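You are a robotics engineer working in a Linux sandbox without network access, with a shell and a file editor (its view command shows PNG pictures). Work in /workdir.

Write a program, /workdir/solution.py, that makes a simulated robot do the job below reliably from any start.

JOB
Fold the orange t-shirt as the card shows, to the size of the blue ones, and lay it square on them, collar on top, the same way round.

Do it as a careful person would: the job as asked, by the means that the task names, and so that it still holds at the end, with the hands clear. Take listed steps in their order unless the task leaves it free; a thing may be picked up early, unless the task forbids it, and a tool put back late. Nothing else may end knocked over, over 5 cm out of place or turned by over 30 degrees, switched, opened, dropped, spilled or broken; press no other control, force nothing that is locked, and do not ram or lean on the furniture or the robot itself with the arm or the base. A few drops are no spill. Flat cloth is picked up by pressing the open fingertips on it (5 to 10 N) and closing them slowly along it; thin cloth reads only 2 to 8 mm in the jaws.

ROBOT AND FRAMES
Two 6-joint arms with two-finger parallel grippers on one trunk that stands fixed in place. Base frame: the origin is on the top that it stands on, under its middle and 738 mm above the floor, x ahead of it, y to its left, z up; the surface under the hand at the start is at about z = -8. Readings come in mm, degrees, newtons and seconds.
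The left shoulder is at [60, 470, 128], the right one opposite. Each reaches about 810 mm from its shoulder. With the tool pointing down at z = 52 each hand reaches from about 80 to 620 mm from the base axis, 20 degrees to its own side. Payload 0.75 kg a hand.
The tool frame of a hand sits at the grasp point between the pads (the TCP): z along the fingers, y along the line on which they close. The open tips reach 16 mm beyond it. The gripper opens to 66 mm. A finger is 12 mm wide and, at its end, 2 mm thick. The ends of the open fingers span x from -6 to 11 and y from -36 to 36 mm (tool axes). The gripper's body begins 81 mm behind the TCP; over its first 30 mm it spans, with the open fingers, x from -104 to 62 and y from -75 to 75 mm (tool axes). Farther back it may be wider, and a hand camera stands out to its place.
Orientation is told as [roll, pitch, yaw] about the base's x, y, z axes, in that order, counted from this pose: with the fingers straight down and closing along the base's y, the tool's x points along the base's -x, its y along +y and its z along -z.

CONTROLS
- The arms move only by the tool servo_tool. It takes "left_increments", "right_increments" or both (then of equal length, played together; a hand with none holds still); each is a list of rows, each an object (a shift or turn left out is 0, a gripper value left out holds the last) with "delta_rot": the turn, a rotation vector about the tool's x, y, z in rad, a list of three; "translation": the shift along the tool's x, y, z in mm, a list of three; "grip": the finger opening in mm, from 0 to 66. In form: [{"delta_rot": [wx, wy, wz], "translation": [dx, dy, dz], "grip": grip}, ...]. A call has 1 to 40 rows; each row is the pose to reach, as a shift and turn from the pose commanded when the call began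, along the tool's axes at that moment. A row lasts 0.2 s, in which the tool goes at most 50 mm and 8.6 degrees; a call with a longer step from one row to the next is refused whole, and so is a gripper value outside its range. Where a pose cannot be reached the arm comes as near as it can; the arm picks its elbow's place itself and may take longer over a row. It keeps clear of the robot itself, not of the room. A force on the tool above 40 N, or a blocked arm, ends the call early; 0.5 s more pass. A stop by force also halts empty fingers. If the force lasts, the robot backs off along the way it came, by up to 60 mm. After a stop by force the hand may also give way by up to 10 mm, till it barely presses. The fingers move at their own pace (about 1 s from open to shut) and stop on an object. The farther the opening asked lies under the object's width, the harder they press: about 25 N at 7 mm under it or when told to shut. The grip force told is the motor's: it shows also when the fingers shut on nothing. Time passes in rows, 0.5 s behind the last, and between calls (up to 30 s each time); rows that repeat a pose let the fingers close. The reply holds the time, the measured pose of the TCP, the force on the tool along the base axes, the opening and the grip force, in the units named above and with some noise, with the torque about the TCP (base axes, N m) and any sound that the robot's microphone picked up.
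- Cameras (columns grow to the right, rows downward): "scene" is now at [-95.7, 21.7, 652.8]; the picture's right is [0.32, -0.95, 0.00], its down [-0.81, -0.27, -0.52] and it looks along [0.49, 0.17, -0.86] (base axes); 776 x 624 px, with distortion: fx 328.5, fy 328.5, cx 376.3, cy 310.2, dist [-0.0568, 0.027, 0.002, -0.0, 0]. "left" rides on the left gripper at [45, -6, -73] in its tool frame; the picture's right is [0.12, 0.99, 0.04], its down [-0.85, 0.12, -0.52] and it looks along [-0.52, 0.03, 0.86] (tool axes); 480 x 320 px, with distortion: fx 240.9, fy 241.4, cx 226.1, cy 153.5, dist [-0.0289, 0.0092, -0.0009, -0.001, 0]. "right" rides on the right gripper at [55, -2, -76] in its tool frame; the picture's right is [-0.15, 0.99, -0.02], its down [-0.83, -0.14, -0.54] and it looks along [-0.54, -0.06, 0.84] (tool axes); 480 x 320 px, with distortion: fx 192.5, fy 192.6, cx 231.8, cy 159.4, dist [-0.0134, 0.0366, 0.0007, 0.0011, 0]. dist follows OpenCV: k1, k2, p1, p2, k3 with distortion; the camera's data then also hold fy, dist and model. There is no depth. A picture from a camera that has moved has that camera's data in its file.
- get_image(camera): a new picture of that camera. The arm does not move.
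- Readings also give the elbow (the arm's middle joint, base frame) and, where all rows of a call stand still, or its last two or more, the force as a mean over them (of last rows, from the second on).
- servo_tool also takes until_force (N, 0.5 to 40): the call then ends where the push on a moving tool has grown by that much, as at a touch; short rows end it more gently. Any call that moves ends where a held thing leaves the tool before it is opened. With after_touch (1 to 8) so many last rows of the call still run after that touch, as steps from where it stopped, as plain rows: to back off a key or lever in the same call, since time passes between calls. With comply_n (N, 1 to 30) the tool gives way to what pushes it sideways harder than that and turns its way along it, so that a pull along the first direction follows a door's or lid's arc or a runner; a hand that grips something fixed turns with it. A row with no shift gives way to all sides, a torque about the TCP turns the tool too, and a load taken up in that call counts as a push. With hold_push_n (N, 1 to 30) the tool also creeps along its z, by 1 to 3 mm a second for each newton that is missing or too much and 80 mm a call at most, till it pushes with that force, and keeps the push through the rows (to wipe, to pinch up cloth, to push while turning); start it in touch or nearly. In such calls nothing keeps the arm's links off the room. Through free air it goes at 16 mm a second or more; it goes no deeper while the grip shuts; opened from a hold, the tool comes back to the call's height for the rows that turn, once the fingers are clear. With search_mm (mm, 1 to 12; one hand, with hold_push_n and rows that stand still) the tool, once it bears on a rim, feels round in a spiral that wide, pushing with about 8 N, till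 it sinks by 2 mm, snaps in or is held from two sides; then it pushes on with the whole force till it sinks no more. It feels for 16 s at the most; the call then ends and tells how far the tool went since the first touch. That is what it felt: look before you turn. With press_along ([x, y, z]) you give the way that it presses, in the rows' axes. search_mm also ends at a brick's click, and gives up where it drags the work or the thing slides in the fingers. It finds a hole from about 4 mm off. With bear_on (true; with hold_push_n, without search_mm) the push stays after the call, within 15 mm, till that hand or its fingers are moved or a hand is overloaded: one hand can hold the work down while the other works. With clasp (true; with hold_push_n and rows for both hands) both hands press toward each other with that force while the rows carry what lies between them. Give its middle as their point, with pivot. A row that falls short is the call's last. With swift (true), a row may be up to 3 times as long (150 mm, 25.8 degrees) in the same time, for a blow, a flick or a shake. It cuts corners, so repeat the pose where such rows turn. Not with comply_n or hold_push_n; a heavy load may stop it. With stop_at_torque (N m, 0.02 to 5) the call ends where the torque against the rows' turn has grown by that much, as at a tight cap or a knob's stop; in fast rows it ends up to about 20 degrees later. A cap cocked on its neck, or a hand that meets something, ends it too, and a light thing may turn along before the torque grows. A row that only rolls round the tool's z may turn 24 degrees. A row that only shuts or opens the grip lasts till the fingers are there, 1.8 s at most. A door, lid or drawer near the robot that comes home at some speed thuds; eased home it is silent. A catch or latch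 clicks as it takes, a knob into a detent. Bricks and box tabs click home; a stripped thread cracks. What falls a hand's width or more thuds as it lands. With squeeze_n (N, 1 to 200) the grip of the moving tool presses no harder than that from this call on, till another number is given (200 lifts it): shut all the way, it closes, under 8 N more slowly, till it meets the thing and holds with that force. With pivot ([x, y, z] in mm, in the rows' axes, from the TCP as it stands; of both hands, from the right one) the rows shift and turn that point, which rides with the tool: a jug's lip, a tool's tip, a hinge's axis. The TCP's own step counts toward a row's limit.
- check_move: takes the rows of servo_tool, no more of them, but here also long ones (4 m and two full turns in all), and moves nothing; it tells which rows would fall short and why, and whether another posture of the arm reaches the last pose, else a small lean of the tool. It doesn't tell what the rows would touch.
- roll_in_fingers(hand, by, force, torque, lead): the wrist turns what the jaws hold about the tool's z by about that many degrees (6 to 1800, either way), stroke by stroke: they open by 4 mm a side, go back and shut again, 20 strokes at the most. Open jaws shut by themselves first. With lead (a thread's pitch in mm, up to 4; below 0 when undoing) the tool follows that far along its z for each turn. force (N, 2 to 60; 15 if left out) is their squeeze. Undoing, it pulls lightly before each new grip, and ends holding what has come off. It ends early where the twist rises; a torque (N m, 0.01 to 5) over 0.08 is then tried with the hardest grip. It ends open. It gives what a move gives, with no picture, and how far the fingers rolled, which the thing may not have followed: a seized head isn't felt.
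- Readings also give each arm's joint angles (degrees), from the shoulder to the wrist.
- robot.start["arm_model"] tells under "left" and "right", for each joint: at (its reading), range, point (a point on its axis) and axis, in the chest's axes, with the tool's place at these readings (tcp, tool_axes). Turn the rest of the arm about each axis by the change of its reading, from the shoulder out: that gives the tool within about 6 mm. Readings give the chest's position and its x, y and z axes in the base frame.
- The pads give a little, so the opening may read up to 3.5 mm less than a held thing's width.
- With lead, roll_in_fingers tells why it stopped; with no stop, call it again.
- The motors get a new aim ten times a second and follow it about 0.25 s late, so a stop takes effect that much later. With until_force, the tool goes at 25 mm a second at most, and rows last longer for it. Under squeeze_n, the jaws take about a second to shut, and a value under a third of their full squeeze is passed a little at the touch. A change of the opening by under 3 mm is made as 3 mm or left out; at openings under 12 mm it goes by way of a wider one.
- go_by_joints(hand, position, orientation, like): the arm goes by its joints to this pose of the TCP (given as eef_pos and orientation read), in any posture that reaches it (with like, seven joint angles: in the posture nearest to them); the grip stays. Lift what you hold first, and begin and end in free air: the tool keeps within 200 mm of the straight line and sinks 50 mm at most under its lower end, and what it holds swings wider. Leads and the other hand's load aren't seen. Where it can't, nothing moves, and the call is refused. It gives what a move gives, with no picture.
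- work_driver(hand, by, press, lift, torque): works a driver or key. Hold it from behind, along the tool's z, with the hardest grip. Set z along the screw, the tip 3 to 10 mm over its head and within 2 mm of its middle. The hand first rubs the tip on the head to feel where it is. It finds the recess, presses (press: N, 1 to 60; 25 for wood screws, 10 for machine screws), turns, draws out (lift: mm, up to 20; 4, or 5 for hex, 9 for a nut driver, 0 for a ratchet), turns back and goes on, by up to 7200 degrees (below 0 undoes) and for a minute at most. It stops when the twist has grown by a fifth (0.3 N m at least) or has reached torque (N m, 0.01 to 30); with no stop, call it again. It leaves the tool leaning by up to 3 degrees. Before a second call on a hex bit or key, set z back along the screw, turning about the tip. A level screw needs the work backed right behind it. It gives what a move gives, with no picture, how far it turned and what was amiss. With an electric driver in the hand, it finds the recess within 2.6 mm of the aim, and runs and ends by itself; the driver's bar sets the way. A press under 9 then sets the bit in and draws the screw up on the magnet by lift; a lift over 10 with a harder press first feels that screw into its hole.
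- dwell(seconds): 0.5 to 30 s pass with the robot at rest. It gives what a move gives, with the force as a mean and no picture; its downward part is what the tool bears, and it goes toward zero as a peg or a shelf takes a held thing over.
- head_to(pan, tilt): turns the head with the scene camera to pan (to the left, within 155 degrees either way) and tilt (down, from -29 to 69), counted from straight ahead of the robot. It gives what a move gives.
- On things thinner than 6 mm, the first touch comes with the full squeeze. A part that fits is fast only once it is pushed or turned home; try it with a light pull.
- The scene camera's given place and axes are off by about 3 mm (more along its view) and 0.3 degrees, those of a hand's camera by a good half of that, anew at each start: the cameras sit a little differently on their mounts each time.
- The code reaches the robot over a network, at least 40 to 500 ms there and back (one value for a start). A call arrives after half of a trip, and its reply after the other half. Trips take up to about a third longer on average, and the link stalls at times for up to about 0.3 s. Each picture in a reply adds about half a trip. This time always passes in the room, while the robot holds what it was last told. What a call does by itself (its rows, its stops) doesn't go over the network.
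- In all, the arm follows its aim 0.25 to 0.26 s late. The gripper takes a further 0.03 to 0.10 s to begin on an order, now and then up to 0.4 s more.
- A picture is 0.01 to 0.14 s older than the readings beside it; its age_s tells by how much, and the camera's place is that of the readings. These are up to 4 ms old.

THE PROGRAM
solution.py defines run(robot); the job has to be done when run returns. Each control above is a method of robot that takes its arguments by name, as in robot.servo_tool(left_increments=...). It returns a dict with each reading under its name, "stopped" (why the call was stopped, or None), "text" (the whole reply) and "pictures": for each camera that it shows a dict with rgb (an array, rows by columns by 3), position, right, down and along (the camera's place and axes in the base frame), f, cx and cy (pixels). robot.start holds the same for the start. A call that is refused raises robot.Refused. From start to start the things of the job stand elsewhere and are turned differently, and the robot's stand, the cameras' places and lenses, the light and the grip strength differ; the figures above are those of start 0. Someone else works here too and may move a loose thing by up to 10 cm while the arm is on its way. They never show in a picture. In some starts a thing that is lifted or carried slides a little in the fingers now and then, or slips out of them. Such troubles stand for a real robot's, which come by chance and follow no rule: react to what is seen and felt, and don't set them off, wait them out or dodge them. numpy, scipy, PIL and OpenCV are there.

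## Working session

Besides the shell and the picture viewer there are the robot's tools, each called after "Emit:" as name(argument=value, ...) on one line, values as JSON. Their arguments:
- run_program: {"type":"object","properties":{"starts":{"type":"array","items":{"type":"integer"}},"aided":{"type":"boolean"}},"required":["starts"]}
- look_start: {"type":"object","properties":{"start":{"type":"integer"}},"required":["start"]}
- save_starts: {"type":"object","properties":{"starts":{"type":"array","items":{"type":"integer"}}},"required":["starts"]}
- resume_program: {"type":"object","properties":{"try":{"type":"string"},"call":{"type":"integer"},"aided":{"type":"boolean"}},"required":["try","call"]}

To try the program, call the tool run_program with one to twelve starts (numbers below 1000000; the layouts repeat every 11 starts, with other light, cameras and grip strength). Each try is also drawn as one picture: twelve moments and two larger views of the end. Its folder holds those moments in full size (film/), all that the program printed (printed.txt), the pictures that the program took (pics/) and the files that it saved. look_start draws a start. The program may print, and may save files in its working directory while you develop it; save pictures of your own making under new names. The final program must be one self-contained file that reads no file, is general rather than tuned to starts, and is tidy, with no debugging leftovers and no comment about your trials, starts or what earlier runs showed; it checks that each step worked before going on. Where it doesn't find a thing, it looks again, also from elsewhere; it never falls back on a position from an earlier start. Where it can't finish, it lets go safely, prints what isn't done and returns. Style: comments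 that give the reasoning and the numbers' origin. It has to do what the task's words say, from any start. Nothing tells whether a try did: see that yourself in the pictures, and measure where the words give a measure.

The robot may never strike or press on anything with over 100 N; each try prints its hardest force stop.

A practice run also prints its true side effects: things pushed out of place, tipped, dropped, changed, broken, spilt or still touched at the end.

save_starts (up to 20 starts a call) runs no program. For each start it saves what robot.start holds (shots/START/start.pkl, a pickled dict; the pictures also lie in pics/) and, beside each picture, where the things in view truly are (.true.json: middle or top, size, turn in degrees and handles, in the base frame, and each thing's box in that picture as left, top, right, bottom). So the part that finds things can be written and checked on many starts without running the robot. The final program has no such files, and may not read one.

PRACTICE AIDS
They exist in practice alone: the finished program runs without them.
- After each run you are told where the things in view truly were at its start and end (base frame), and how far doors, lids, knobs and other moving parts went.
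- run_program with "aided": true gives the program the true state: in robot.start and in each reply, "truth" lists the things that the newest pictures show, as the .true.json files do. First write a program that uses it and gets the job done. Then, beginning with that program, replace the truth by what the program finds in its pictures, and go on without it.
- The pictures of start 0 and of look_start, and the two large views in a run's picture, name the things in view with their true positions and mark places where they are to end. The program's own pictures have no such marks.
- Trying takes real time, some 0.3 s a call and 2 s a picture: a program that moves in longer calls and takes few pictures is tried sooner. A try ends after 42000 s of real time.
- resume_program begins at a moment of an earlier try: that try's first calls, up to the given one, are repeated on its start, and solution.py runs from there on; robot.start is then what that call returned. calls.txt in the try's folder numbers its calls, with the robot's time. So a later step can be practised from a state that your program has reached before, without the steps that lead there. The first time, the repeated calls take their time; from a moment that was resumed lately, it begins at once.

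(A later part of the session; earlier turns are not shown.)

```bash
cd /workdir && wc -l src/*.py && cat src/10_geometry.py src/20_arms.py
```

```text
   74 src/10_geometry.py
  209 src/20_arms.py
  278 src/30_vision.py
  343 src/40_handling.py
  153 src/45_pushing.py
  206 src/50_spreading.py
  121 src/60_folding.py
  167 src/70_stacking.py
 1551 total
import itertools
from collections import namedtuple
from contextlib import suppress

import cv2
import numpy as np
from scipy import ndimage
from scipy.spatial import cKDTree
from scipy.spatial.transform import Rotation

# ---------------------------------------------------------------------------
# Geometry.  Lengths are in mm and angles in degrees, in the base frame.
# ---------------------------------------------------------------------------


def unit(v):
    v = np.asarray(v, float)
    return v / max(np.linalg.norm(v), 1e-9)


def dist(a, b):
    return np.linalg.norm(np.asarray(a, float) - b, axis=-1)


def heading(v):
    return np.degrees(np.arctan2(v[1], v[0]))


def toward(angle):
    return np.array([np.cos(np.radians(angle)), np.sin(np.radians(angle))])


def left_of(v):
    return np.array([-v[1], v[0]], float)


def wrap(angle, period=360):
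    return (angle + period / 2) % period - period / 2


def at(xy, z):
    return np.array([xy[0], xy[1], z], float)


class Frame:
    """Level axes of a shirt: u runs along its middle toward the collar, v to the left of that."""

    def __init__(self, origin, along):
        self.origin, self.along = np.asarray(origin, float), unit(along)
        self.across = left_of(self.along)

    def place(self, u, v):
        return self.origin + u * self.along + v * self.across

    def local(self, points):
        return (points - self.origin) @ self.along, (points - self.origin) @ self.across


class Trouble(Exception):
    """A step did not work; the caller lets go, looks again and goes on from what it sees."""


class Slip(Trouble):
    """The robot stopped because cloth left the fingers."""


class Overload(Trouble):
    """The robot stopped because the force on a hand passed its limit."""

    @property
    def hand(self):
        return "left" if "(left hand)" in str(self) else "right"


# ---------------------------------------------------------------------------
# The arms.  A hand's aim is [x, y, z, yaw, lean x, lean y, opening]: the point
# between the fingertips, the turn about the vertical, and the way and angle in
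# which the fingers point off the vertical.
# ---------------------------------------------------------------------------

HANDS = ("left", "right")
SIDE = {"left": 1, "right": -1}
OTHER = {"left": "right", "right": "left"}
SHOULDER = {hand: np.array([60.0, 470.0 * SIDE[hand], 128.0]) for hand in HANDS}
UPPER_ARM, FOREARM, WRIST = 305.9, 300.0, 200.0    # distances of the joint points in arm_model
TIP = 16.0                                         # the fingertips reach this far beyond the TCP
DOWN = np.diag([-1.0, 1.0, -1.0])                  # the tool's axes at orientation [0, 0, 0]
MARGIN = 20.0                                      # the robot itself keeps about 15 mm between its parts
MAST_RADIUS = 30.0                                 # the trunk, as the scene camera shows it
# Balls (x, y, z in tool axes from the TCP, radius) that cover fingers, rail, cameras and wrist.
HAND_BALLS = np.array([[0, -25, -10, 14], [0, 25, -10, 14], [0, -35, -55, 20], [0, 35, -55, 20],
                       [0, -52, -105, 30], [0, 0, -105, 32], [0, 52, -105, 30], [50, 0, -78, 20],
                       [-45, 0, -115, 30], [-78, 0, -110, 32], [0, 0, -150, 40], [0, 0, -200, 40]], float)


def tool_turn(aim):
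    return Rotation.from_rotvec([aim[5], -aim[4], 0.0], degrees=True) * Rotation.from_euler("z", aim[3], degrees=True)


def aim_of(tip, turn, yaw, opening):
    """The aim with this turn of the tool; of its equal yaws, the one nearest to the given one."""
    fingers = turn.apply([0.0, 0.0, -1.0])
    lean = unit(fingers[:2]) * np.degrees(np.arccos(np.clip(-fingers[2], -1, 1)))
    upright = Rotation.from_rotvec([-lean[1], lean[0], 0.0], degrees=True) * turn
    return np.array([*tip, yaw + wrap(heading(upright.apply([1.0, 0.0, 0.0])) - yaw), *lean, opening])


def pitched(aim, lean):
    """The aim turned as a whole about a level line through the fingertips."""
    return aim_of(aim[:3], Rotation.from_rotvec([lean[1], -lean[0], 0.0], degrees=True) * tool_turn(aim), aim[3], aim[6])


def tool_axes(aim):
    return tool_turn(aim).as_matrix() @ DOWN


def tool_pose(aim):
    axes = tool_axes(aim)
    return aim[:3] - TIP * axes[:, 2], axes


def outward(hand, point):
    """The level direction in which the arm points when its hand is at this point."""
    return unit(np.asarray(point, float)[:2] - SHOULDER[hand][:2])


def elbow(hand, aim):
    """Where the elbow is for this aim, or None if a joint would come within about 5 degrees of its end."""
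    axes = tool_axes(aim)
    wrist = aim[:3] - (WRIST + TIP) * axes[:, 2] - SHOULDER[hand]
    out, span = np.hypot(wrist[0], wrist[1]), np.linalg.norm(wrist)
    # A nearly straight elbow shows its friction as a force of 25 N, so it is kept for when leaning does not suffice.
    if not (out > 70 and 130 < span < min(560 + 1.3 * np.hypot(aim[4], aim[5]), UPPER_ARM + FOREARM - 11)):
        return None
    slope = np.arctan2(out, wrist[2]) - np.arccos((UPPER_ARM**2 + span**2 - FOREARM**2) / (2 * UPPER_ARM * span))
    joint = UPPER_ARM * at(np.sin(slope) * wrist[:2] / out, np.cos(slope))
    forearm = (wrist - joint) / FOREARM
    hinge = unit(np.cross(forearm, axes[:, 2]))
    bend, roll = np.degrees(np.arccos(np.clip([forearm @ axes[:, 2], hinge[:2] @ left_of(wrist[:2] / out)], -1, 1)))
    twist = heading([hinge @ axes[:, 1], np.cross(axes[:, 1], hinge) @ axes[:, 2]])
    twist += 360 * round((aim[3] - heading(wrist) - twist) / 360)    # the yaw counts whole turns too
    # A nearly straight wrist is avoided too: the forearm would have to spin there.
    if np.degrees(slope) < 78 and 14 < bend < 121 and roll < 80 and abs(twist) < 168:
        return SHOULDER[hand] + joint
    return None


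def within_reach(hand, aim):
    """The aim with the least extra lean that the arm needs to get there, or None."""
    out = outward(hand, aim)
    for extra in sorted(range(-60, 100, 2), key=abs):
        leant = aim.copy()
        leant[4:6] += extra * out
        if elbow(hand, leant) is not None:
            return leant
    return None


def balls(hand, aim):
    """Balls in the base frame that cover this hand and its forearm."""
    tcp, axes = tool_pose(aim)
    centres = tcp + HAND_BALLS[:, :3] @ axes.T
    forearm = np.linspace(centres[-1], elbow(hand, aim), 7)[1:]
    return np.vstack([np.column_stack([centres, HAND_BALLS[:, 3]]), np.column_stack([forearm, np.full(6, 35.0)])])


def gap(a, b):
    return (dist(a[:, None, :3], b[None, :, :3]) - a[:, None, 3] - b[None, :, 3]).min()


def mast_gap(a):
    return (np.hypot(a[:, 0], a[:, 1]) - a[:, 3]).min() - MAST_RADIUS


def give(hand, point):
    """mm by which the soft arm yields to 1 N from below; it grows with the square of the lever."""
    return dist(point[:2], SHOULDER[hand][:2]) ** 2 / 4.8e5


class Arms:
    """Moves both hands through absolute aims and keeps track of the commanded poses."""

    def __init__(self, robot):
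        self.robot = robot
        self.reply = robot.start
        self.aim = {hand: self.measured(hand) for hand in HANDS}
        self.unsure = set(HANDS)    # hands whose commanded pose is known only as well as it is measured

    def opening(self, hand):
        return self.reply[hand + "_opening"]

    def measured(self, hand):
        turn = Rotation.from_euler("xyz", self.reply[hand + "_orientation"], degrees=True)
        tip = np.array(self.reply[hand + "_eef_pos"]) + turn.apply([0.0, 0.0, -TIP])
        return aim_of(tip, turn, heading(outward(hand, tip)), np.clip(self.opening(hand), 0, 66))

    def jump(self, hand, aim):
        """Goes to an aim by the joints, which also makes the commanded pose exactly known."""
        tcp, axes = tool_pose(aim)
        angles = Rotation.from_matrix(axes @ DOWN).as_euler("xyz", degrees=True)
        self.reply = self.robot.go_by_joints(hand=hand, position=tcp.tolist(), orientation=angles.tolist())
        self.aim[hand][:6] = (self.measured(hand) if self.reply["stopped"] else aim)[:6]
        if not self.reply["stopped"]:
            self.unsure.discard(hand)

    def go(self, *legs, **options):
        """Plays legs one after the other.  A leg maps hands to aims and may give "step"
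        (mm a row at most) and "rows" (so many at least); an empty leg waits for one row."""
        hands = [hand for hand in HANDS if any(hand in leg for leg in legs)]
        rows = [{hand: self.aim[hand] for hand in hands}]
        for leg in legs:
            rows += self._rows(rows[-1], leg, 3 if options.get("swift") else 1)
        g = min(gap(*(balls(hand, within_reach(hand, row.get(hand, self.aim[hand]))) for hand in HANDS)) for row in rows[::2])  #DEV
        m = min(mast_gap(balls(hand, row[hand])) for row in rows[1:] for hand in row) if len(rows) > 1 and hands else 99  #DEV
        if g < 10 or m < 8: log('GAP', g, m)  #DEV
        for first in range(1, len(rows), 40):
            self._play(rows[first:first + 40], options)

    def can_follow(self, hand, aims):
        """Whether one hand can go on through these aims without a joint reaching its end or meeting the trunk."""
        rows = [{hand: self.aim[hand]}]
        try:
            for aim in aims:
                rows += self._rows(rows[-1], {hand: aim, "step": 25}, 1)
        except Trouble:
            return False
        return min(mast_gap(balls(hand, row[hand])) for row in rows[1:]) > MARGIN

    @staticmethod
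    def _rows(start, leg, haste):
        def reach(hand, aim):
            leant = within_reach(hand, np.array(aim, float))
            if leant is None:
                raise Trouble(f"the {hand} hand cannot reach {np.round(aim[:3])}")
            return leant

        def stride(a, b):
            # A row may shift by 50 mm and turn by 8.6 degrees.
            (p, r), (q, s) = tool_pose(a), tool_pose(b)
            turn = np.degrees(Rotation.from_matrix(r.T @ s).magnitude())
            return max(dist(p, q) / leg.get("step", 48 * haste), turn / (8.3 * haste))

        end = {hand: reach(hand, leg.get(hand, aim)) for hand, aim in start.items()}
        count = max(leg.get("rows", 1), *(int(np.ceil(stride(start[hand], end[hand]))) for hand in start))
        for count in (count + more for more in (0, 1, 2, 4, 7, 12, 20)):
            rows = [{hand: reach(hand, aim + (end[hand] - aim) * k / count) for hand, aim in start.items()}
                    for k in range(1, count + 1)]
            if all(stride(a[hand], b[hand]) <= 1 for a, b in zip([start] + rows, rows) for hand in start):
                return rows
        raise Trouble("there is no smooth way for the hands")

    def _play(self, rows, options):
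        increments = {}
        for hand in rows[0]:
            origin, axes = tool_pose(self.aim[hand])
            increments[hand + "_increments"] = [
                {"translation": (axes.T @ (tool_pose(row[hand])[0] - origin)).tolist(),
                 "delta_rot": Rotation.from_matrix(axes.T @ tool_axes(row[hand])).as_rotvec().tolist(),
                 "grip": float(np.clip(row[hand][6], 0, 66))} for row in rows]
        self.reply = self.robot.servo_tool(**increments, **options)
        for hand, aim in rows[-1].items():
            self.aim[hand] = aim.copy()
        if self.reply["stopped"] or "out of reach" in self.reply["text"]:
            # After a stop the robot takes the measured pose as the commanded one.
            for hand in HANDS:
                self.aim[hand][:6] = self.measured(hand)[:6]
                self.unsure.add(hand)
            why = self.reply["stopped"] or "an arm fell short of its aim"
            raise (Slip if "left the tool" in why else Overload if "the force on the tool" in why else Trouble)(why)


def changed(aim, to=None, by=(0, 0, 0), z=None, yaw=None, lean=None, grip=None):
    """A copy of an aim with some of its parts replaced."""
    aim = np.array(aim, float)
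    if to is not None:
        aim[:len(to)] = to
    for where, value in ((2, z), (3, yaw), (slice(4, 6), lean), (6, grip)):
        if value is not None:
            aim[where] = value
    aim[:3] += by
    return aim
```

```bash
cd /workdir && cat src/30_vision.py src/40_handling.py
```

```text
# ---------------------------------------------------------------------------
# Seeing.  Pictures are redrawn as maps of a level plane, 1 mm a pixel, with x
# upward and y to the left.
# ---------------------------------------------------------------------------

MAP_X, MAP_Y = 660, 620        # the far and the left border of a map
MAP_SHAPE = (720, 1240)
PILE_HEIGHT = 40.0             # two folded shirts
COLLAR_POINTS = 14.0           # so far they stand out of a folded shirt, of the blue ones too
# Half the outline of the open shirt as the scene camera shows it, as (u, v) from the middle of the hem:
# corner of the hem, armpit, the sleeve's two corners, shoulder, point and middle of the collar.
HALF_PATTERN = np.array([(0, 153), (250, 150), (247, 192), (335, 235), (392, 135), (428, 51), (419, 0)], float)


def project(picture, points):
    """The pixels at which a camera sees points of the base frame."""
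    rays = np.asarray(points, float) - picture["position"]
    depth = np.maximum(rays @ picture["along"], 1.0)
    x, y = rays @ picture["right"] / depth, rays @ picture["down"] / depth
    k1, k2, p1, p2, k3 = picture["dist"]
    r2 = x * x + y * y
    radial = 1 + r2 * (k1 + r2 * (k2 + r2 * k3))
    return np.stack([picture["cx"] + picture["f"] * (x * radial + 2 * p1 * x * y + p2 * (r2 + 2 * x * x)),
                     picture["cy"] + picture["fy"] * (y * radial + 2 * p2 * x * y + p1 * (r2 + 2 * y * y))], -1)


def plane_view(picture, corner, shape, z):
    """What a picture shows of the plane at height z, from its far left corner on; black outside the picture."""
    rows, columns = np.indices(shape)
    pixels = project(picture, np.stack([corner[0] - rows, corner[1] - columns, np.full(shape, z)], -1))
    pixels = pixels.astype(np.float32)
    rgb = cv2.remap(picture["rgb"].astype(np.float32), pixels[..., 0], pixels[..., 1], cv2.INTER_LINEAR)
    return cv2.GaussianBlur(rgb, (0, 0), 1)


def table_colour(rgb, share):
    """The colour of the brightest share of a view: the white table's, in this camera and light."""
    sample = rgb[::5, ::5].reshape(-1, 3).astype(np.float32)
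    light = sample.sum(1)
    return np.maximum(np.median(sample[light >= np.quantile(light, 1 - share)], 0), 1)


def level_map(picture, z):
    """The scene camera's map of the plane at height z, with the colours scaled so that the table is (1, 1, 1)."""
    rgb = plane_view(picture, (MAP_X, MAP_Y), MAP_SHAPE, z)
    return rgb / table_colour(rgb[MAP_X - 520:MAP_X - 60, MAP_Y - 360:MAP_Y + 360], 0.4)


def places(mask):
    """Base-frame x and y of a mask's pixels."""
    return np.column_stack([MAP_X - rows, MAP_Y - columns]).astype(float)


def value_at(image, points):
    points = np.asarray(points, float)
    rows = np.clip(np.round(MAP_X - points[..., 0]).astype(int), 0, MAP_SHAPE[0] - 1)
    columns = np.clip(np.round(MAP_Y - points[..., 1]).astype(int), 0, MAP_SHAPE[1] - 1)
    return image[rows, columns]


def disc(radius):
    return cv2.getStructuringElement(cv2.MORPH_ELLIPSE, (2 * radius + 1, 2 * radius + 1))


def largest(mask):
    """The largest patch of a mask, with its holes filled."""
    mask = cv2.morphologyEx(mask.astype(np.uint8), cv2.MORPH_OPEN, disc(2))
    count, labels, stats, _ = cv2.connectedComponentsWithStats(mask)
    if count < 2:
        return np.zeros(mask.shape, bool)
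    return ndimage.binary_fill_holes(labels == 1 + stats[1:, cv2.CC_STAT_AREA].argmax())


def outline(mask):
    """Points 10 mm apart round a patch, and the heading of the outward normal at each."""
    contour = max(cv2.findContours(mask.astype(np.uint8), cv2.RETR_EXTERNAL, cv2.CHAIN_APPROX_NONE)[0], key=len)
    points = ndimage.gaussian_filter1d([MAP_X, MAP_Y] - contour[:, 0, ::-1].astype(float), 4, axis=0, mode="wrap")
    steps = np.roll(points, -1, 0) - points
    run = np.cumsum(np.linalg.norm(steps, axis=1))
    picks = np.searchsorted(run, np.arange(0, run[-1], 10))
    return points[picks], heading(steps[picks].T) - 90


def is_orange(colours):
    # The cloth's blue is about a quarter of its red; the table's, also in the cloth's warm shadow, over 3/4.
    red, green, blue = np.moveaxis(colours, -1, 0)
    return (blue < 0.58 * red) & (green < 0.84 * red) & (red > 0.13)


def is_blue(colours):
    red, green, blue = np.moveaxis(colours, -1, 0)
    return (red < 0.75 * blue) & (green < 0.92 * blue) & (blue > 0.24)


class Shirt:
    """What one picture shows of the orange shirt, taken to lie at height z."""

    def __init__(self, picture, z):
        self.picture, self.z = picture, z
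        self.colours = level_map(picture, z)
        self.orange = is_orange(self.colours)
        self.mask = largest(self.orange)
        self.points = places(self.mask)
        self.area = len(self.points)
        self.distance = cv2.distanceTransform((~self.mask).astype(np.uint8), cv2.DIST_L2, 5)

    def pointing(self, tip):
        """The direction in which the cloth ends at this point of its border."""
        return unit(tip - self.points[dist(self.points, tip) < 45].mean(0))

    def farthest(self, direction, near=None, radius=50):
        """The cloth's outermost point in a direction, if wanted among those that are near a place."""
        away = np.zeros(self.area) if near is None else dist(self.points, near)
        points = self.points[away < away.min() + radius]
        reach = points @ unit(direction)
        return points[reach > reach.max() - 2].mean(0)

    def white_print(self):
        """The points of the white print on the front, about 5000 mm2 in all, that are in view.
        It is measured against the cloth round it, since both may hang in the shade."""
        red, green, blue = np.moveaxis(self.colours, -1, 0)
        cloth = np.median(self.colours[self.mask][::7], 0)
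        return places(largest(self.mask & (blue > 2.2 * cloth[2]) & (green > 1.1 * cloth[1]) & (blue > 0.5 * red)))


def hand_camera_shift(picture, shirt, point, z):
    """By how much a hand's own camera sees the cloth round a point shifted against the scene camera's map;
    None if the two disagree.  The hand's camera shares the errors of its arm's readings, so they drop out."""
    half, search = 45, 24
    view = plane_view(picture, point + half, (2 * half + 1,) * 2, z) / table_colour(picture["rgb"], 0.1)
    cloth = is_orange(view)
    table = ~cloth & (view.mean(2) > 0.4)    # the black fingers count as neither
    weights = (cloth.astype(np.float32) - table) * np.exp(-((np.indices(cloth.shape) - half) ** 2).sum(0) / 1200)
    steps = np.moveaxis(half + search - np.indices((2 * (half + search) + 1,) * 2), 0, -1)
    mapped = 2 * value_at(shirt.orange, point + steps).astype(np.float32) - 1
    agreement = cv2.matchTemplate(mapped, weights.astype(np.float32), cv2.TM_CCORR) / max(abs(weights).sum(), 1)
    shifts = np.moveaxis(np.indices(agreement.shape) - search, 0, -1)
    # Along a straight edge all shifts fit alike; the smallest is taken.
    best = np.unravel_index(np.argmax(agreement - (shifts**2).sum(2) / 6000), agreement.shape)
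    return shifts[best].astype(float) if agreement[best] > 0.7 else None


def border(stations, values, low, high):
    """The greatest value in each 4 mm wide strip of stations between low and high."""
    count = max(1, int((high - low) // 4))
    inside = (stations >= low) & (stations < low + 4 * count - 1e-6)
    tops = np.full(count, values.min())
    np.maximum.at(tops, ((stations[inside] - low) // 4).astype(int), values[inside])
    return tops


class Oblong(Frame):
    """The rectangle that a folded shirt's edges follow; the origin is the middle of the edge opposite the collar."""

    def __init__(self, points, along, by_sides=True):
        super().__init__(points.mean(0), along)
        for _ in range(3):
            u, v = self.local(points)
            left, right = (border(u, side * v, 0.65 * u.min(), 0.65 * u.max()) for side in (1, -1))
            bottom, top = (np.median(border(v, side * u, 0.7 * v.min(), 0.7 * v.max())) for side in (-1, 1))
            slope = np.polyfit(4 * np.arange(len(left)), (left - right) / 2, 1)[0] if by_sides else 0
            super().__init__(self.place((top - bottom) / 2, np.median(left - right) / 2),
                             self.along + slope * self.across)
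        self.points, self.middle = points, self.origin
        self.resize(top + bottom, np.median(left + right))

    def resize(self, length, width):
        self.length, self.width = length, width
        self.origin = self.middle - length / 2 * self.along


def squared(mask, angle):
    """The oblong of a nearly square patch, turned as all four of its edges are, within 45 degrees of an angle."""
    mean = np.angle(np.exp(4j * np.radians(outline(mask)[1] - angle)).sum(), deg=True) / 4
    return Oblong(places(mask), toward(angle + mean), by_sides=False)


def pile_patch(picture, table, stacked):
    """What the pile covers of the map, bare or with the orange shirt on it.  The rounded edges of the top blue
    shirt are widest about 26 mm above the table; under the orange one, mostly the lower blue one shows."""
    if not stacked:
        return largest(is_blue(level_map(picture, table + 26)))
    both = is_blue(level_map(picture, table + 20)) | is_orange(level_map(picture, table + PILE_HEIGHT + 14))
    return largest(cv2.morphologyEx(both.astype(np.uint8), cv2.MORPH_CLOSE, disc(12)))


def find_pile(picture, table):
    """The top blue shirt, or None."""
    mask = pile_patch(picture, table, False)
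    points = places(mask)
    if len(points) < 25000:    # it covers about 37000 mm2
        return None
    box = cv2.boxPoints(cv2.minAreaRect(points.astype(np.float32)))
    along = unit(max(box[1] - box[0], box[2] - box[1], key=np.linalg.norm))
    # The collar is the only narrow dark band on it.
    light = cv2.GaussianBlur(level_map(picture, table + 26).sum(2), (0, 0), 2)
    shade = cv2.morphologyEx(light, cv2.MORPH_BLACKHAT, disc(14))
    shade[ndimage.distance_transform_edt(mask) < 14] = 0
    collar = places(shade >= np.sort(shade[mask])[-1000]).mean(0)
    return Oblong(points, along * np.sign((collar - points.mean(0)) @ along))


def find_stack(picture, table, angle):
    """The pile with the orange shirt on it, whose heading is about angle, or None."""
    mask = pile_patch(picture, table, True)
    return squared(mask, angle) if mask.sum() > 25000 else None


def collar(u, v):
    """The middle (u, v) of the collar's edge.  Its two points, 104 mm apart, stand out from the line of the
    shoulders.  So may a pleat, hence the pull to the middle."""
    top = np.maximum(border(v, u, -120, 120), u.max() - 60)
    peaks = np.minimum(np.subtract(*(ndimage.gaussian_filter1d(top, blur, mode="nearest") for blur in (1, 4))), 2.5)
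    offsets = np.arange(-34, 35, 4)
    return np.median(top[22:38]), offsets[np.argmax(peaks[8:26] + peaks[34:52] - (offsets / 14) ** 2)]


class Spread(Frame):
    """The shirt lying open, hem toward the robot; the origin is the middle of the hem."""

    def __init__(self, shirt):
        body = Oblong(shirt.points[shirt.points[:, 0] < shirt.points[:, 0].min() + 240], [1, 0])
        self.width = body.width
        self.length, neck = collar(*body.local(shirt.points))
        super().__init__(body.origin, body.place(self.length, neck) - body.origin)
        v = self.local(shirt.points)[1]
        self.sleeve = min(v.max(), -v.min())    # how far the shorter sleeve reaches from the middle
        marks = [(8, 0), (8, 75), (10, 143), (80, 150), (160, 150), (240, 150), (320, 150), (380, 135), (405, 85)]
        self.missing = value_at(shirt.distance, [self.place(u, side * v) for u, v in marks for side in (1, -1)]).max()


def pattern_scores():
    """How well an outline point with its normal speaks for a pose of the pattern, over a 4 mm, 5 degree grid.
    Cloth that lies folded or rumpled may fall short of the pattern, but it cannot reach beyond it."""
    inside = np.zeros((260, 260), np.uint8)
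    corners = np.vstack([HALF_PATTERN, HALF_PATTERN[-2::-1] * [1, -1]]) - [216, 0]
    cv2.fillPoly(inside, [np.round(corners[:, ::-1] / 4 + 130).astype(np.int32)], 1)
    beyond = 4 * (ndimage.distance_transform_edt(1 - inside) - np.maximum(ndimage.distance_transform_edt(inside) - 1, 0))
    normals = heading(np.gradient(ndimage.gaussian_filter(beyond, 1.5)))
    aligned = np.exp(-(wrap(normals[..., None] - 5 * np.arange(72)) / 22) ** 2)
    near = np.exp(-(beyond / np.where(beyond < 0, 16, 9)) ** 2)
    penalty = np.clip((beyond - 6) / 12, 0, 4)
    penalty[138:176, 64:197] *= 0.2    # the sleeves may lie drawn out further
    return (near[..., None] * aligned - penalty[..., None]).astype(np.float32)


# Two corners of the cloth, the left one first as seen from outside their edge, and how far they miss the pattern's.
Corners = namedtuple("Corners", "left right miss")


class Pattern(Frame):
    """The pose of the open shirt's outline that best fits the cloth, also where a part of it is folded over."""
    scores = pattern_scores()

    def __init__(self, shirt):
        (points, normals), middle = outline(shirt.mask), shirt.points.mean(0)
        shifts = np.array(list(itertools.product(range(-24, 25, 2), repeat=2)))
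        fits = []
        for angle in range(0, 360, 5):
            cells = np.round(np.column_stack(Frame(middle, toward(angle)).local(points)) / 4).astype(int)
            cells = np.clip(cells + 130 + shifts[:, None], 0, 259)
            sums = self.scores[cells[..., 0], cells[..., 1], np.round((normals - angle) / 5).astype(int) % 72].sum(1)
            fits.append((sums.max(), angle, shifts[sums.argmax()]))
        self.score, angle, shift = max(fits)
        super().__init__(Frame(middle, toward(angle)).place(*(-4 * shift - [216, 0])), toward(angle))
        self.hem = self.corners(shirt, HALF_PATTERN[0], (-1, 1), 40)
        self.shoulders = self.corners(shirt, HALF_PATTERN[4], (1, 0.45), 18)
        white = shirt.white_print()    # it shows elsewhere than on the chest where a flap of a face-down shirt is turned up
        self.face_up = len(white) > 300 and dist(white.mean(0), self.place(270, 0)) < 70

    def corners(self, shirt, point, out, radius):
        """The cloth's outermost points near a point of the pattern and near its mirror image."""
        aims = {side: self.place(point[0], side * point[1]) for side in (-out[0], out[0])}
        found = [shirt.farthest(out[0] * self.along + side * out[1] * self.across, aim, radius) for side, aim in aims.items()]
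        return Corners(*found, value_at(shirt.distance, list(aims.values())).max())


# ---------------------------------------------------------------------------
# Handling cloth: the moves that all steps of the job are made of.
# ---------------------------------------------------------------------------

TRAVEL_Z = 115.0    # fingertips at this height pass over the heap and the pile
HEAD_TILT = 54      # so the scene camera shows the whole table
FRICTION = 4.0      # N that a sinking hand reads in free air
< truncated lines 286-333 >
...]) > MARGIN:
            return {"left": left[1], "right": right[1]}
    return None


def lowest_corner(aim):
    """How far a corner of the tilted fingertips lies below the point between them; the pads give a little."""
    x, y, _ = tool_axes(aim)[2]
    return 0.8 * max(6 * x, -11 * x) + aim[6] / 2 * max(abs(y) - np.sin(np.radians(5)), 0)


def parked(hand):
    """An aim beside the work, out of the scene camera's way."""
    return np.array([300.0, 440.0 * SIDE[hand], 230.0, 0.0, 0.0, 0.0, 50.0])


def clear_of_mast(hand, aim):
    """The aim, leant so far that the hand's body stays off the trunk."""
    for extra in range(0, 45, 2):
        leant = within_reach(hand, changed(aim, lean=aim[4:6] - extra * unit(aim[:2])))
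        if leant is not None and mast_gap(balls(hand, leant)) > MARGIN:
            return leant
    raise Trouble(f"the {hand} hand cannot get to {np.round(aim[:3])}")


def apart(aims):
    """The aims, with two hands leant away from each other as far as their bodies need."""
    if len(aims) == 1:
        return aims
    for extra in range(0, 60, 4):
        leant = {hand: clear_of_mast(hand, changed(aim, lean=aim[4:6] + extra * unit(aims[OTHER[hand]][:2] - aim[:2])))
                 for hand, aim in aims.items()}
        if gap(*(balls(hand, aim) for hand, aim in leant.items())) > MARGIN:
            return leant
    raise Trouble("the hands would be in each other's way")


def facing(hand, point, z, inward, opening, lean=26):
    """The aim of one of two hands that work close together: the fingers close across the line between
    the hands and point inward along it, which keeps the hands' bodies apart."""
    yaw = wrap(heading(inward) + 90 * SIDE[hand]) - 90 * SIDE[hand]
    return np.array([*point, z, yaw, *(lean * inward), opening])


class Handling:
    def __init__(self, robot):
        self.robot = robot
        self.arms = Arms(robot)
        self.table = 0.0    # height of the table
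        self.floor = {hand: 0.0 for hand in HANDS}    # the same, as each arm reads it
        self.pile = None    # the blue shirts, as last seen

    def picture(self, camera="scene"):
        return self.robot.get_image(camera=camera)["pictures"][camera]

    def search(self, find, name):
        """What a function finds in a new picture; if it finds nothing, the head looks again from other angles."""
        found = find(self.picture())
        for pan in (35, -35, 0):
            if found is None:
                self.robot.head_to(pan=pan, tilt=HEAD_TILT)
                found = find(self.picture())
                self.robot.head_to(pan=0, tilt=HEAD_TILT)
        if found is None:
            raise Trouble(f"{name} is not in view")
        return found

    def look(self, height=4):
        """The shirt as it lies now, its border taken to be this far above the table."""
        def find(picture):
            shirt = Shirt(picture, self.table + height)
            return shirt if shirt.area > 8000 else None    # even as a heap it covers over 15000 mm2

        return self.search(find, "the orange shirt")

    def travel(self, aims):
        """Takes empty hands up and through free air; by the joints where a straight way would twist an arm too far."""
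        arms = self.arms
        rise = {hand: changed(arms.aim[hand], z=TRAVEL_Z) for hand in aims if arms.aim[hand][2] < TRAVEL_Z - 30}
        smooth = {hand: aim for hand, aim in aims.items() if arms.can_follow(hand, [rise.get(hand, arms.aim[hand]), aim])}
        if rise or smooth:
            arms.go(rise, smooth)
        for hand, aim in aims.items():
            if hand in arms.unsure or hand not in smooth:
                arms.jump(hand, clear_of_mast(hand, aim))

    def park(self, hands=HANDS):
        self.travel({hand: parked(hand) for hand in hands})

    def recover(self):
        """Sets down what the hands hold and parks them."""
        arms = self.arms
        try:
            high = [hand for hand in HANDS if arms.aim[hand][6] == 0 and arms.opening(hand) >= 1 and arms.aim[hand][2] > 100]
            if high:
                self.park([hand for hand in HANDS if hand not in high])
                arms.go(apart({hand: self.carried(hand, at(arms.aim[hand], 80)) for hand in high}))
            self.let_go([hand for hand in HANDS if dist(arms.aim[hand][:3], parked(hand)[:3]) > 40])
            self.park()
        except (Trouble, self.robot.Refused):
            # Backing off along the fingers needs no knowledge of the pose.
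            rows = [{"translation": [0, 0, -back], "grip": 40} for back in (2, 4, 30, 60)]
            self.robot.servo_tool(left_increments=rows, right_increments=rows)
            for hand in HANDS:
                arms.aim[hand][6] = 40
                arms.jump(hand, parked(hand))

    def attempt(self, step, *arguments, tries=3):
        """Does a step that begins with a new look; if it goes wrong, lets go and does it again."""
        for tries_left in reversed(range(tries)):
            try:
                return step(*arguments)
            except (Trouble, self.robot.Refused) as trouble:
                log('TROUBLE', step.__name__, trouble)  #DEV
                self.recover()
                if not tries_left:
                    raise Trouble(str(trouble)) from trouble

    def hover(self, aims, above=32):
        """Brings the hands over their aims.  Returns the aims, shifted against what the soft joints miss."""
        arms = self.arms
        arms.go(apart({hand: clear_of_mast(hand, changed(aim, z=max(TRAVEL_Z, aim[2] + 70))) for hand, aim in aims.items()}),
                {hand: clear_of_mast(hand, changed(aim, by=[0, 0, above])) for hand, aim in aims.items()})
        misses = {hand: aim[:2] - arms.measured(hand)[:2] for hand, aim in aims.items()}
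        if max(np.linalg.norm(miss) for miss in misses.values()) > 25:
            arms.unsure.update(aims)
            raise Trouble("a hand did not get to its place")
        return {hand: changed(aim, by=at(0.7 * misses[hand], 0)) for hand, aim in aims.items()}

    def press(self, aims, force):
        """Sets hovering hands down at about these aims, till they press with this force.
        Returns by how much each aim was raised for that."""
        arms = self.arms

        def leg(above, step):
            return {**{hand: changed(aim, by=[0, 0, raised[hand] + above]) for hand, aim in aims.items()}, "step": step}

        raised = {hand: arms.aim[hand][2] - arms.measured(hand)[2] - force * give(hand, aim) for hand, aim in aims.items()}
        approach = [leg(7.5, 25)]
        for _ in range(5):
            try:
                arms.go(*approach, leg(0, 4))
            except Overload as stop:
                log('TROUBLE press', stop.hand)  #DEV
                raised[stop.hand] = raised.get(stop.hand, 0) + 4
            else:
                lacking = {hand: force + FRICTION - arms.reply[hand + "_ft_force"][2] for hand in aims}
                for hand, aim in aims.items():    # cloth and pads yield by a further 0.15 mm a newton
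                    raised[hand] -= lacking[hand] * give(hand, aim) + 0.15 * max(lacking[hand], 0)
                log('press', *[np.array([give(h, aims[h]), lacking[h], raised[h]]) for h in aims])  #DEV
                if max(lacking.values()) < 5:
                    break
            approach = []
        return raised

    def correction(self, hand, shirt, point):
        """From a point of the scene camera's map to where a hovering hand's own camera sees it."""
        shift = hand_camera_shift(self.picture(hand), shirt, point, shirt.z - self.table + self.floor[hand])
        self.robot.note(shift, point)  #DEV
        if shift is None:
            raise Trouble("the shirt is not where it was seen")
        return shift

    def check_unmoved(self, shirt):
        """The hands may hide a part of the shirt, but nothing of it may show beside where it was."""
        if value_at(shirt.distance, self.look(shirt.z - self.table).points).max() > 12:
            raise Trouble("the shirt is not where it was seen")

    def stances(self, grips):
        """The best aims for these grips, or None; a hand without a grip stays where it is."""
        if any(grip.point[0] < 80 or dist(self.pile.points, grip.point).min() < 35 for grip in grips.values()):
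            return None
        return best_postures([postures(hand, grips[hand], self.floor[hand]) if hand in grips
                              else [(0, None, balls(hand, within_reach(hand, self.arms.aim[hand])))] for hand in HANDS])

    def pinch(self, shirt, grips, lift=30, aims=None):
        """Pinches up cloth from the table with one hand or both.  Returns the hand cameras' corrections."""
        for g in grips.values(): self.robot.mark(g.point - g.closing * g.opening * (1 if g.scoop else .5), g.point + g.closing * g.opening * (0 if g.scoop else .5))  #DEV
        aims = aims or self.stances(grips)
        if aims is None:
            raise Trouble("the cloth is out of reach there")
        thickness = shirt.z - self.table
        starts = {hand: opened(aims[hand], grip) for hand, grip in grips.items()}
        sweeps = {hand: (aims[hand] - start)[:2] for hand, start in starts.items()}
        starts = self.hover(starts, thickness + 30)
        if thickness < 10:
            shifts = {hand: self.correction(hand, shirt, grip.point - sweeps[hand]) for hand, grip in grips.items()}
        else:
            # A thick edge looks different from each camera, so here only the scene camera checks that nothing has moved.
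            shifts = {hand: np.zeros(2) for hand in grips}
            self.check_unmoved(shirt)
        if np.linalg.norm(self.span()) < 140:    # hands so close lean apart, and their cameras look along the edge at a slant
            shifts = {hand: (shifts[hand] @ grip.closing) * grip.closing for hand, grip in grips.items()}

        def closing(share, height):
            """The aims with the fingers so far shut, at this height above the cloth."""
            legs = {}
            for hand, aim in starts.items():
                aim = changed(aim, grip=(1 - share) * aim[6])
                # Once the outer finger is under a thick edge, the hand rises with it.
                rise = height + raised[hand] + lowest_corner(aim) + 0.2 * (thickness - 4) * max(share - 0.2, 0)
                shift = at(shifts[hand] + share * sweeps[hand], rise)
                legs[hand] = clear_of_mast(hand, changed(aim, by=shift))
            return legs

        raised = {hand: 0.4 * thickness for hand in HANDS}    # what is left of it under a fingertip
        for hand, more in self.press(closing(0, 0), 11).items():
            raised[hand] += more
        for stops_left in (3, 2, 1, 0):
            lifting = [closing(1, 0), closing(1, 1.5), closing(1, 3), {**closing(1, lift), "rows": 2}]
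            try:
                # At their full squeeze the closing fingers jolt the arm into a stop on force.
                self.arms.go(closing(0, 0), closing(0.2, 0), closing(0.5, -0.5), closing(0.8, -0.5), *lifting, squeeze_n=20)
            except Slip:    # also told when a pleat collapses between the fingers
                self.arms.go(*lifting)
            except Overload as stop:
                if not stops_left:
                    raise
                log('TROUBLE eased', stop.hand)  #DEV
                raised[stop.hand] += 2
                continue
            break
        self.check_hold(grips)
        return shifts

    def check_hold(self, hands):
        for hand in hands:
            if self.arms.opening(hand) < 1.0:    # cloth reads 2 mm or more, empty jaws 0
                raise Trouble(f"the {hand} hand holds nothing")

    def let_go(self, hands, away=None, opening=30):
        """Opens, draws the fingers off the cloth and parks."""
        if not hands:
            return
        aims = {hand: self.arms.aim[hand] for hand in hands}
        away = away or {hand: np.zeros(2) for hand in hands}
        self.arms.go(*[{hand: changed(aim, by=at(share * away[hand], rise), grip=opening) for hand, aim in aims.items()}
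                       for share, rise in ((0, 1.5), (0.2, 3), (0.6, 6), (1, 30), (1, 78))])
        self.park(hands)

    def carried(self, hand, point, turn=0.0, lean=0.0):
        """The aim that takes a holding hand to a point, as upright as it can be, turned as far as its wrist allows."""
        arm = heading(outward(hand, point))
        yaw = arm + np.clip(self.arms.aim[hand][3] + turn - arm, -160, 160)
        return clear_of_mast(hand, changed(self.arms.aim[hand], to=point, yaw=yaw, lean=lean))

    def tilted(self, hand, point, lean, turn=0.0, ground=0.0):
        """Like carried, with as much of a lean as keeps the hand's body above the ground."""
        for share in np.linspace(1, 0, 11):
            aim = self.carried(hand, point, turn, share * lean)
            body = balls(hand, aim)[4:]
            if (body[:, 2] - body[:, 3]).min() > self.floor[hand] + ground + 18:
                break
        return aim

    def span(self):
        """From the right hand's aim to the left one's."""
        return self.arms.aim["left"][:2] - self.arms.aim["right"][:2]

    def pair(self, middle, z, width, angle=90.0):
        """Aims for both hands, the left one lying from the right one in the direction angle."""
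        turn = wrap(angle - heading(self.span()))
        return apart({hand: self.carried(hand, at(middle + SIDE[hand] * width / 2 * toward(angle), self.floor[hand] + z),
                                         turn) for hand in HANDS})

    def lift_pair(self, middle, z, angle=90.0):
        """Lifts what both hands hold, then swings them round each other at a constant distance."""
        start = (self.arms.aim["left"][:3] + self.arms.aim["right"][:3]) / 2
        width, first = dist(self.arms.aim["left"][:3], self.arms.aim["right"][:3]), heading(self.span())
        self.arms.go(*[self.pair(start[:2] + share * (middle - start[:2]), start[2] + rise * (z - start[2]),
                                 width, first + share * wrap(angle - first))
                       for share, rise in ((0.15, 0.4), (0.55, 0.8), (1, 1))])
        self.check_hold(HANDS)

    def stretch(self, limit):
        """Draws the hands apart till the cloth holds the soft arms back.  Returns their distance then."""
        arms, lags = self.arms, []
        while True:
            width = np.linalg.norm(self.span())
            reached = dist(arms.measured("left")[:2], arms.measured("right")[:2])
            lags.append(width - reached)
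            # Friction alone leaves the hands up to about 14 mm short.
            if lags[-1] > max(min(lags), 12) + 9 or width >= limit - 1:
                log('stretch', width, reached)  #DEV
                return reached
            step = at(unit(self.span()) * min(20, (limit - width) / 2), 0)
            arms.go({hand: changed(arms.aim[hand], by=SIDE[hand] * step) for hand in HANDS})
```

```bash
cd /workdir && cat src/60_folding.py
```

```text
# ---------------------------------------------------------------------------
# Steps 2 and 3 of the card: sides and sleeves in, hem up to the collar.
# ---------------------------------------------------------------------------

# The round side folds spread: by 5 mm when the second half comes to lie on them, and by 15 more in turning over.
STRIP_SPREAD, PACKET_SPREAD = 20, 15


def end_grips(oblong, depth):
    """Grips of both hands on the end of an oblong that is opposite the collar, a little in from its corners."""
    u, v = oblong.local(oblong.points)
    outs = {side: np.median(border(u, side * v, u.min() + 25, u.min() + 60)) - 24 for side in (1, -1)}
    wider = max(114 - sum(outs.values()), 0) / 2    # the hands get no closer to each other
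    grips = {}
    for side in (1, -1):
        out = outs[side] + wider
        edge = oblong.place(-np.median(border(side * v, -u, out - 10, out + 10)), side * out)
        grips["left" if side * oblong.along[0] > 0 else "right"] = edge_grip(edge, oblong.along, depth)
    return grips


def right_seam(shirt):
    """The line of the right side's edge, between the hem and the sleeve."""
    x, y = shirt.points.T
    edge = -border(x, -y, x.min() + 40, x.min() + 220)
    slope, start = np.polyfit(42 + 4 * np.arange(len(edge)), edge, 1)
    return Frame([x.min(), start], [1, slope])


class Folding(Spreading):
    midline = None    # two points of the shirt's middle line, counted from its right seam

    def half_widths(self):
        """How far from the middle the side folds are to lie, at the sleeve and at the hem.
        The hem ends up hidden and tends to open, so it is folded narrower still."""
        return (self.pile.width - STRIP_SPREAD) / 2 - np.array([0.0, 6.0])

    def fold_side(self, shirt, middle, side, half_widths):
        """Folds one side in by its sleeve and its corner of the hem; the edge stays taut between the hands."""
        inward = -side * middle.across
        corner = shirt.farthest(-inward - middle.along)
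        # Whatever of the sleeve lies further out than the grip would flop back and stick out.
        sleeve = shirt.farthest(0.25 * middle.along - inward)
        sleeve_hand, hem_hand = HANDS[::side]
        grips = {sleeve_hand: edge_grip(sleeve, inward, 22), hem_hand: edge_grip(corner, unit(inward + middle.along), 21)}
        shifts = self.pinch(shirt, grips, lift=14)
        radii = {hand: side * middle.local(grips[hand].point)[1] - half for hand, half in zip(grips, half_widths)}
        hinges = {hand: grip.point + shifts[hand] + radii[hand] * inward for hand, grip in grips.items()}
        # Folding mirrors the held edge, so each hand turns to the mirror image of its line of closing.
        yaws = {hand: self.arms.aim[hand][3] for hand in HANDS}
        lines = {hand: heading(grip.closing) + wrap(yaws[hand] + 90 - heading(grip.closing), 180) for hand, grip in grips.items()}
        turns = {hand: 1.8 * wrap(heading(inward) - line) for hand, line in lines.items()}
        log('fold', *radii.values(), *turns.values())  #DEV

        def leg(across, up, rest):
            """Each hand so many radii inward and up from its hinge.  The round fold takes up 20 mm of the flap."""
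            share = (1 + across) / 2
            return {**apart({hand: self.tilted(
                hand, at(hinges[hand] + inward * (across * radii[hand] - max(across, 0) * 20), self.floor[hand] + up * radii[hand] + rest),
                -inward * 30 * share, share * turns[hand]) for hand in HANDS}), "step": 32}

        self.arms.go(leg(-0.55, 0.45, 24), leg(0, 0.75, 22), leg(0.85, 0.2, 32), leg(1, 0, 22))
        self.check_hold(HANDS)
        self.let_go(HANDS, away={hand: 20 * inward for hand in HANDS}, opening=24)

    def fold_left_side(self):
        shirt = self.look()
        spread = Spread(shirt)
        self.midline = [right_seam(shirt).local(spread.place(u, 0)) for u in (0, spread.length)]
        self.fold_side(shirt, spread, 1, self.half_widths() - 5)    # the fold springs back by that much

    def fold_right_side(self):
        """What the first fold has missed is shared between the width and the collar's place in the middle."""
        shirt = self.look()
        hem, neck = (right_seam(shirt).place(*point) for point in self.midline)
        middle = Frame(hem, neck - hem)
        reached = np.array([np.quantile(border(*middle.local(shirt.points), *stretch), 0.4) for stretch in ((240, 360), (30, 110))])
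        log('edge', hem, heading(middle.along), reached)  #DEV
        # This flap has to climb over the first one, and springs back by 12 mm.
        self.fold_side(shirt, middle, -1, self.half_widths() - 12 + np.clip(self.half_widths() - reached, -20, 20) / 2)

    def fold_hem_up(self):
        shirt = self.look(8)
        strip = Oblong(shirt.points, [1, 0])
        grips = end_grips(strip, 26)
        shifts = self.pinch(shirt, grips, lift=14)
        spots = {hand: np.array(strip.local(grip.point)) for hand, grip in grips.items()}
        u, v = strip.local(shirt.points)
        left, right = (np.median(border(u, side * v, strip.length - 120, strip.length - 30)) for side in (1, -1))
        aside = (left - right - spots["left"][1] - spots["right"][1]) / 2    # from the hem's middle to the shoulders'
        end = strip.length + 10    # as far as the collar's points
        log('hemup', *spots.values(), aside)  #DEV

        def leg(u, z, lean):
            """Both grips go to their mirror images in a square fold; 4 mm outward each keep the hem taut."""
            points = {hand: strip.place(u + 26 - spot[0], spot[1] + 4 * SIDE[hand] + aside * u / end) for hand, spot in spots.items()}
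            return {**apart({hand: self.tilted(hand, at(points[hand] + shifts[hand], self.floor[hand] + z),
                                               -lean * strip.along) for hand in HANDS}), "step": 32}

        # Up and down at 45 degrees, the cloth hangs straight from the hands and does not drag the rest along.
        self.arms.go(leg(95, 100, 0), leg(end / 2, end / 2, 0), leg(end - 130, 158, 10), leg(end - 45, 73, 20), leg(end, 24, 20))
        self.check_hold(HANDS)
        self.let_go(HANDS, away={hand: 25 * strip.along for hand in HANDS}, opening=26)

    def check_size(self, oblong, width, length, leeway):
        """Raises Trouble unless the shirt is folded to about this size, with little sticking out."""
        u, v = oblong.local(oblong.points)
        beyond = max(abs(v).max() - oblong.width / 2, -u.min(), u.max() - oblong.length - COLLAR_POINTS)
        log('size', oblong.middle, heading(oblong.along), 'w', oblong.width, 'l', oblong.length, 'beyond', beyond)  #DEV
        if max(abs(oblong.width - width) - 13, abs(oblong.length - length) - 0.08 * length, beyond - 17) > leeway:
            raise Trouble(f"it is folded to {oblong.width:.0f} by {oblong.length:.0f} mm, with {beyond:.0f} mm sticking out")

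    def fold(self, leeway):
        pile = self.pile
        self.attempt(self.fold_left_side)
        self.attempt(self.fold_right_side)
        self.check_size(Oblong(self.look(8).points, [1, 0]), pile.width - STRIP_SPREAD, 2 * pile.length, leeway)
        self.attempt(self.fold_hem_up)
        self.check_size(squared(self.look(14).mask, 0), pile.width - PACKET_SPREAD, pile.length - 6, leeway)
```

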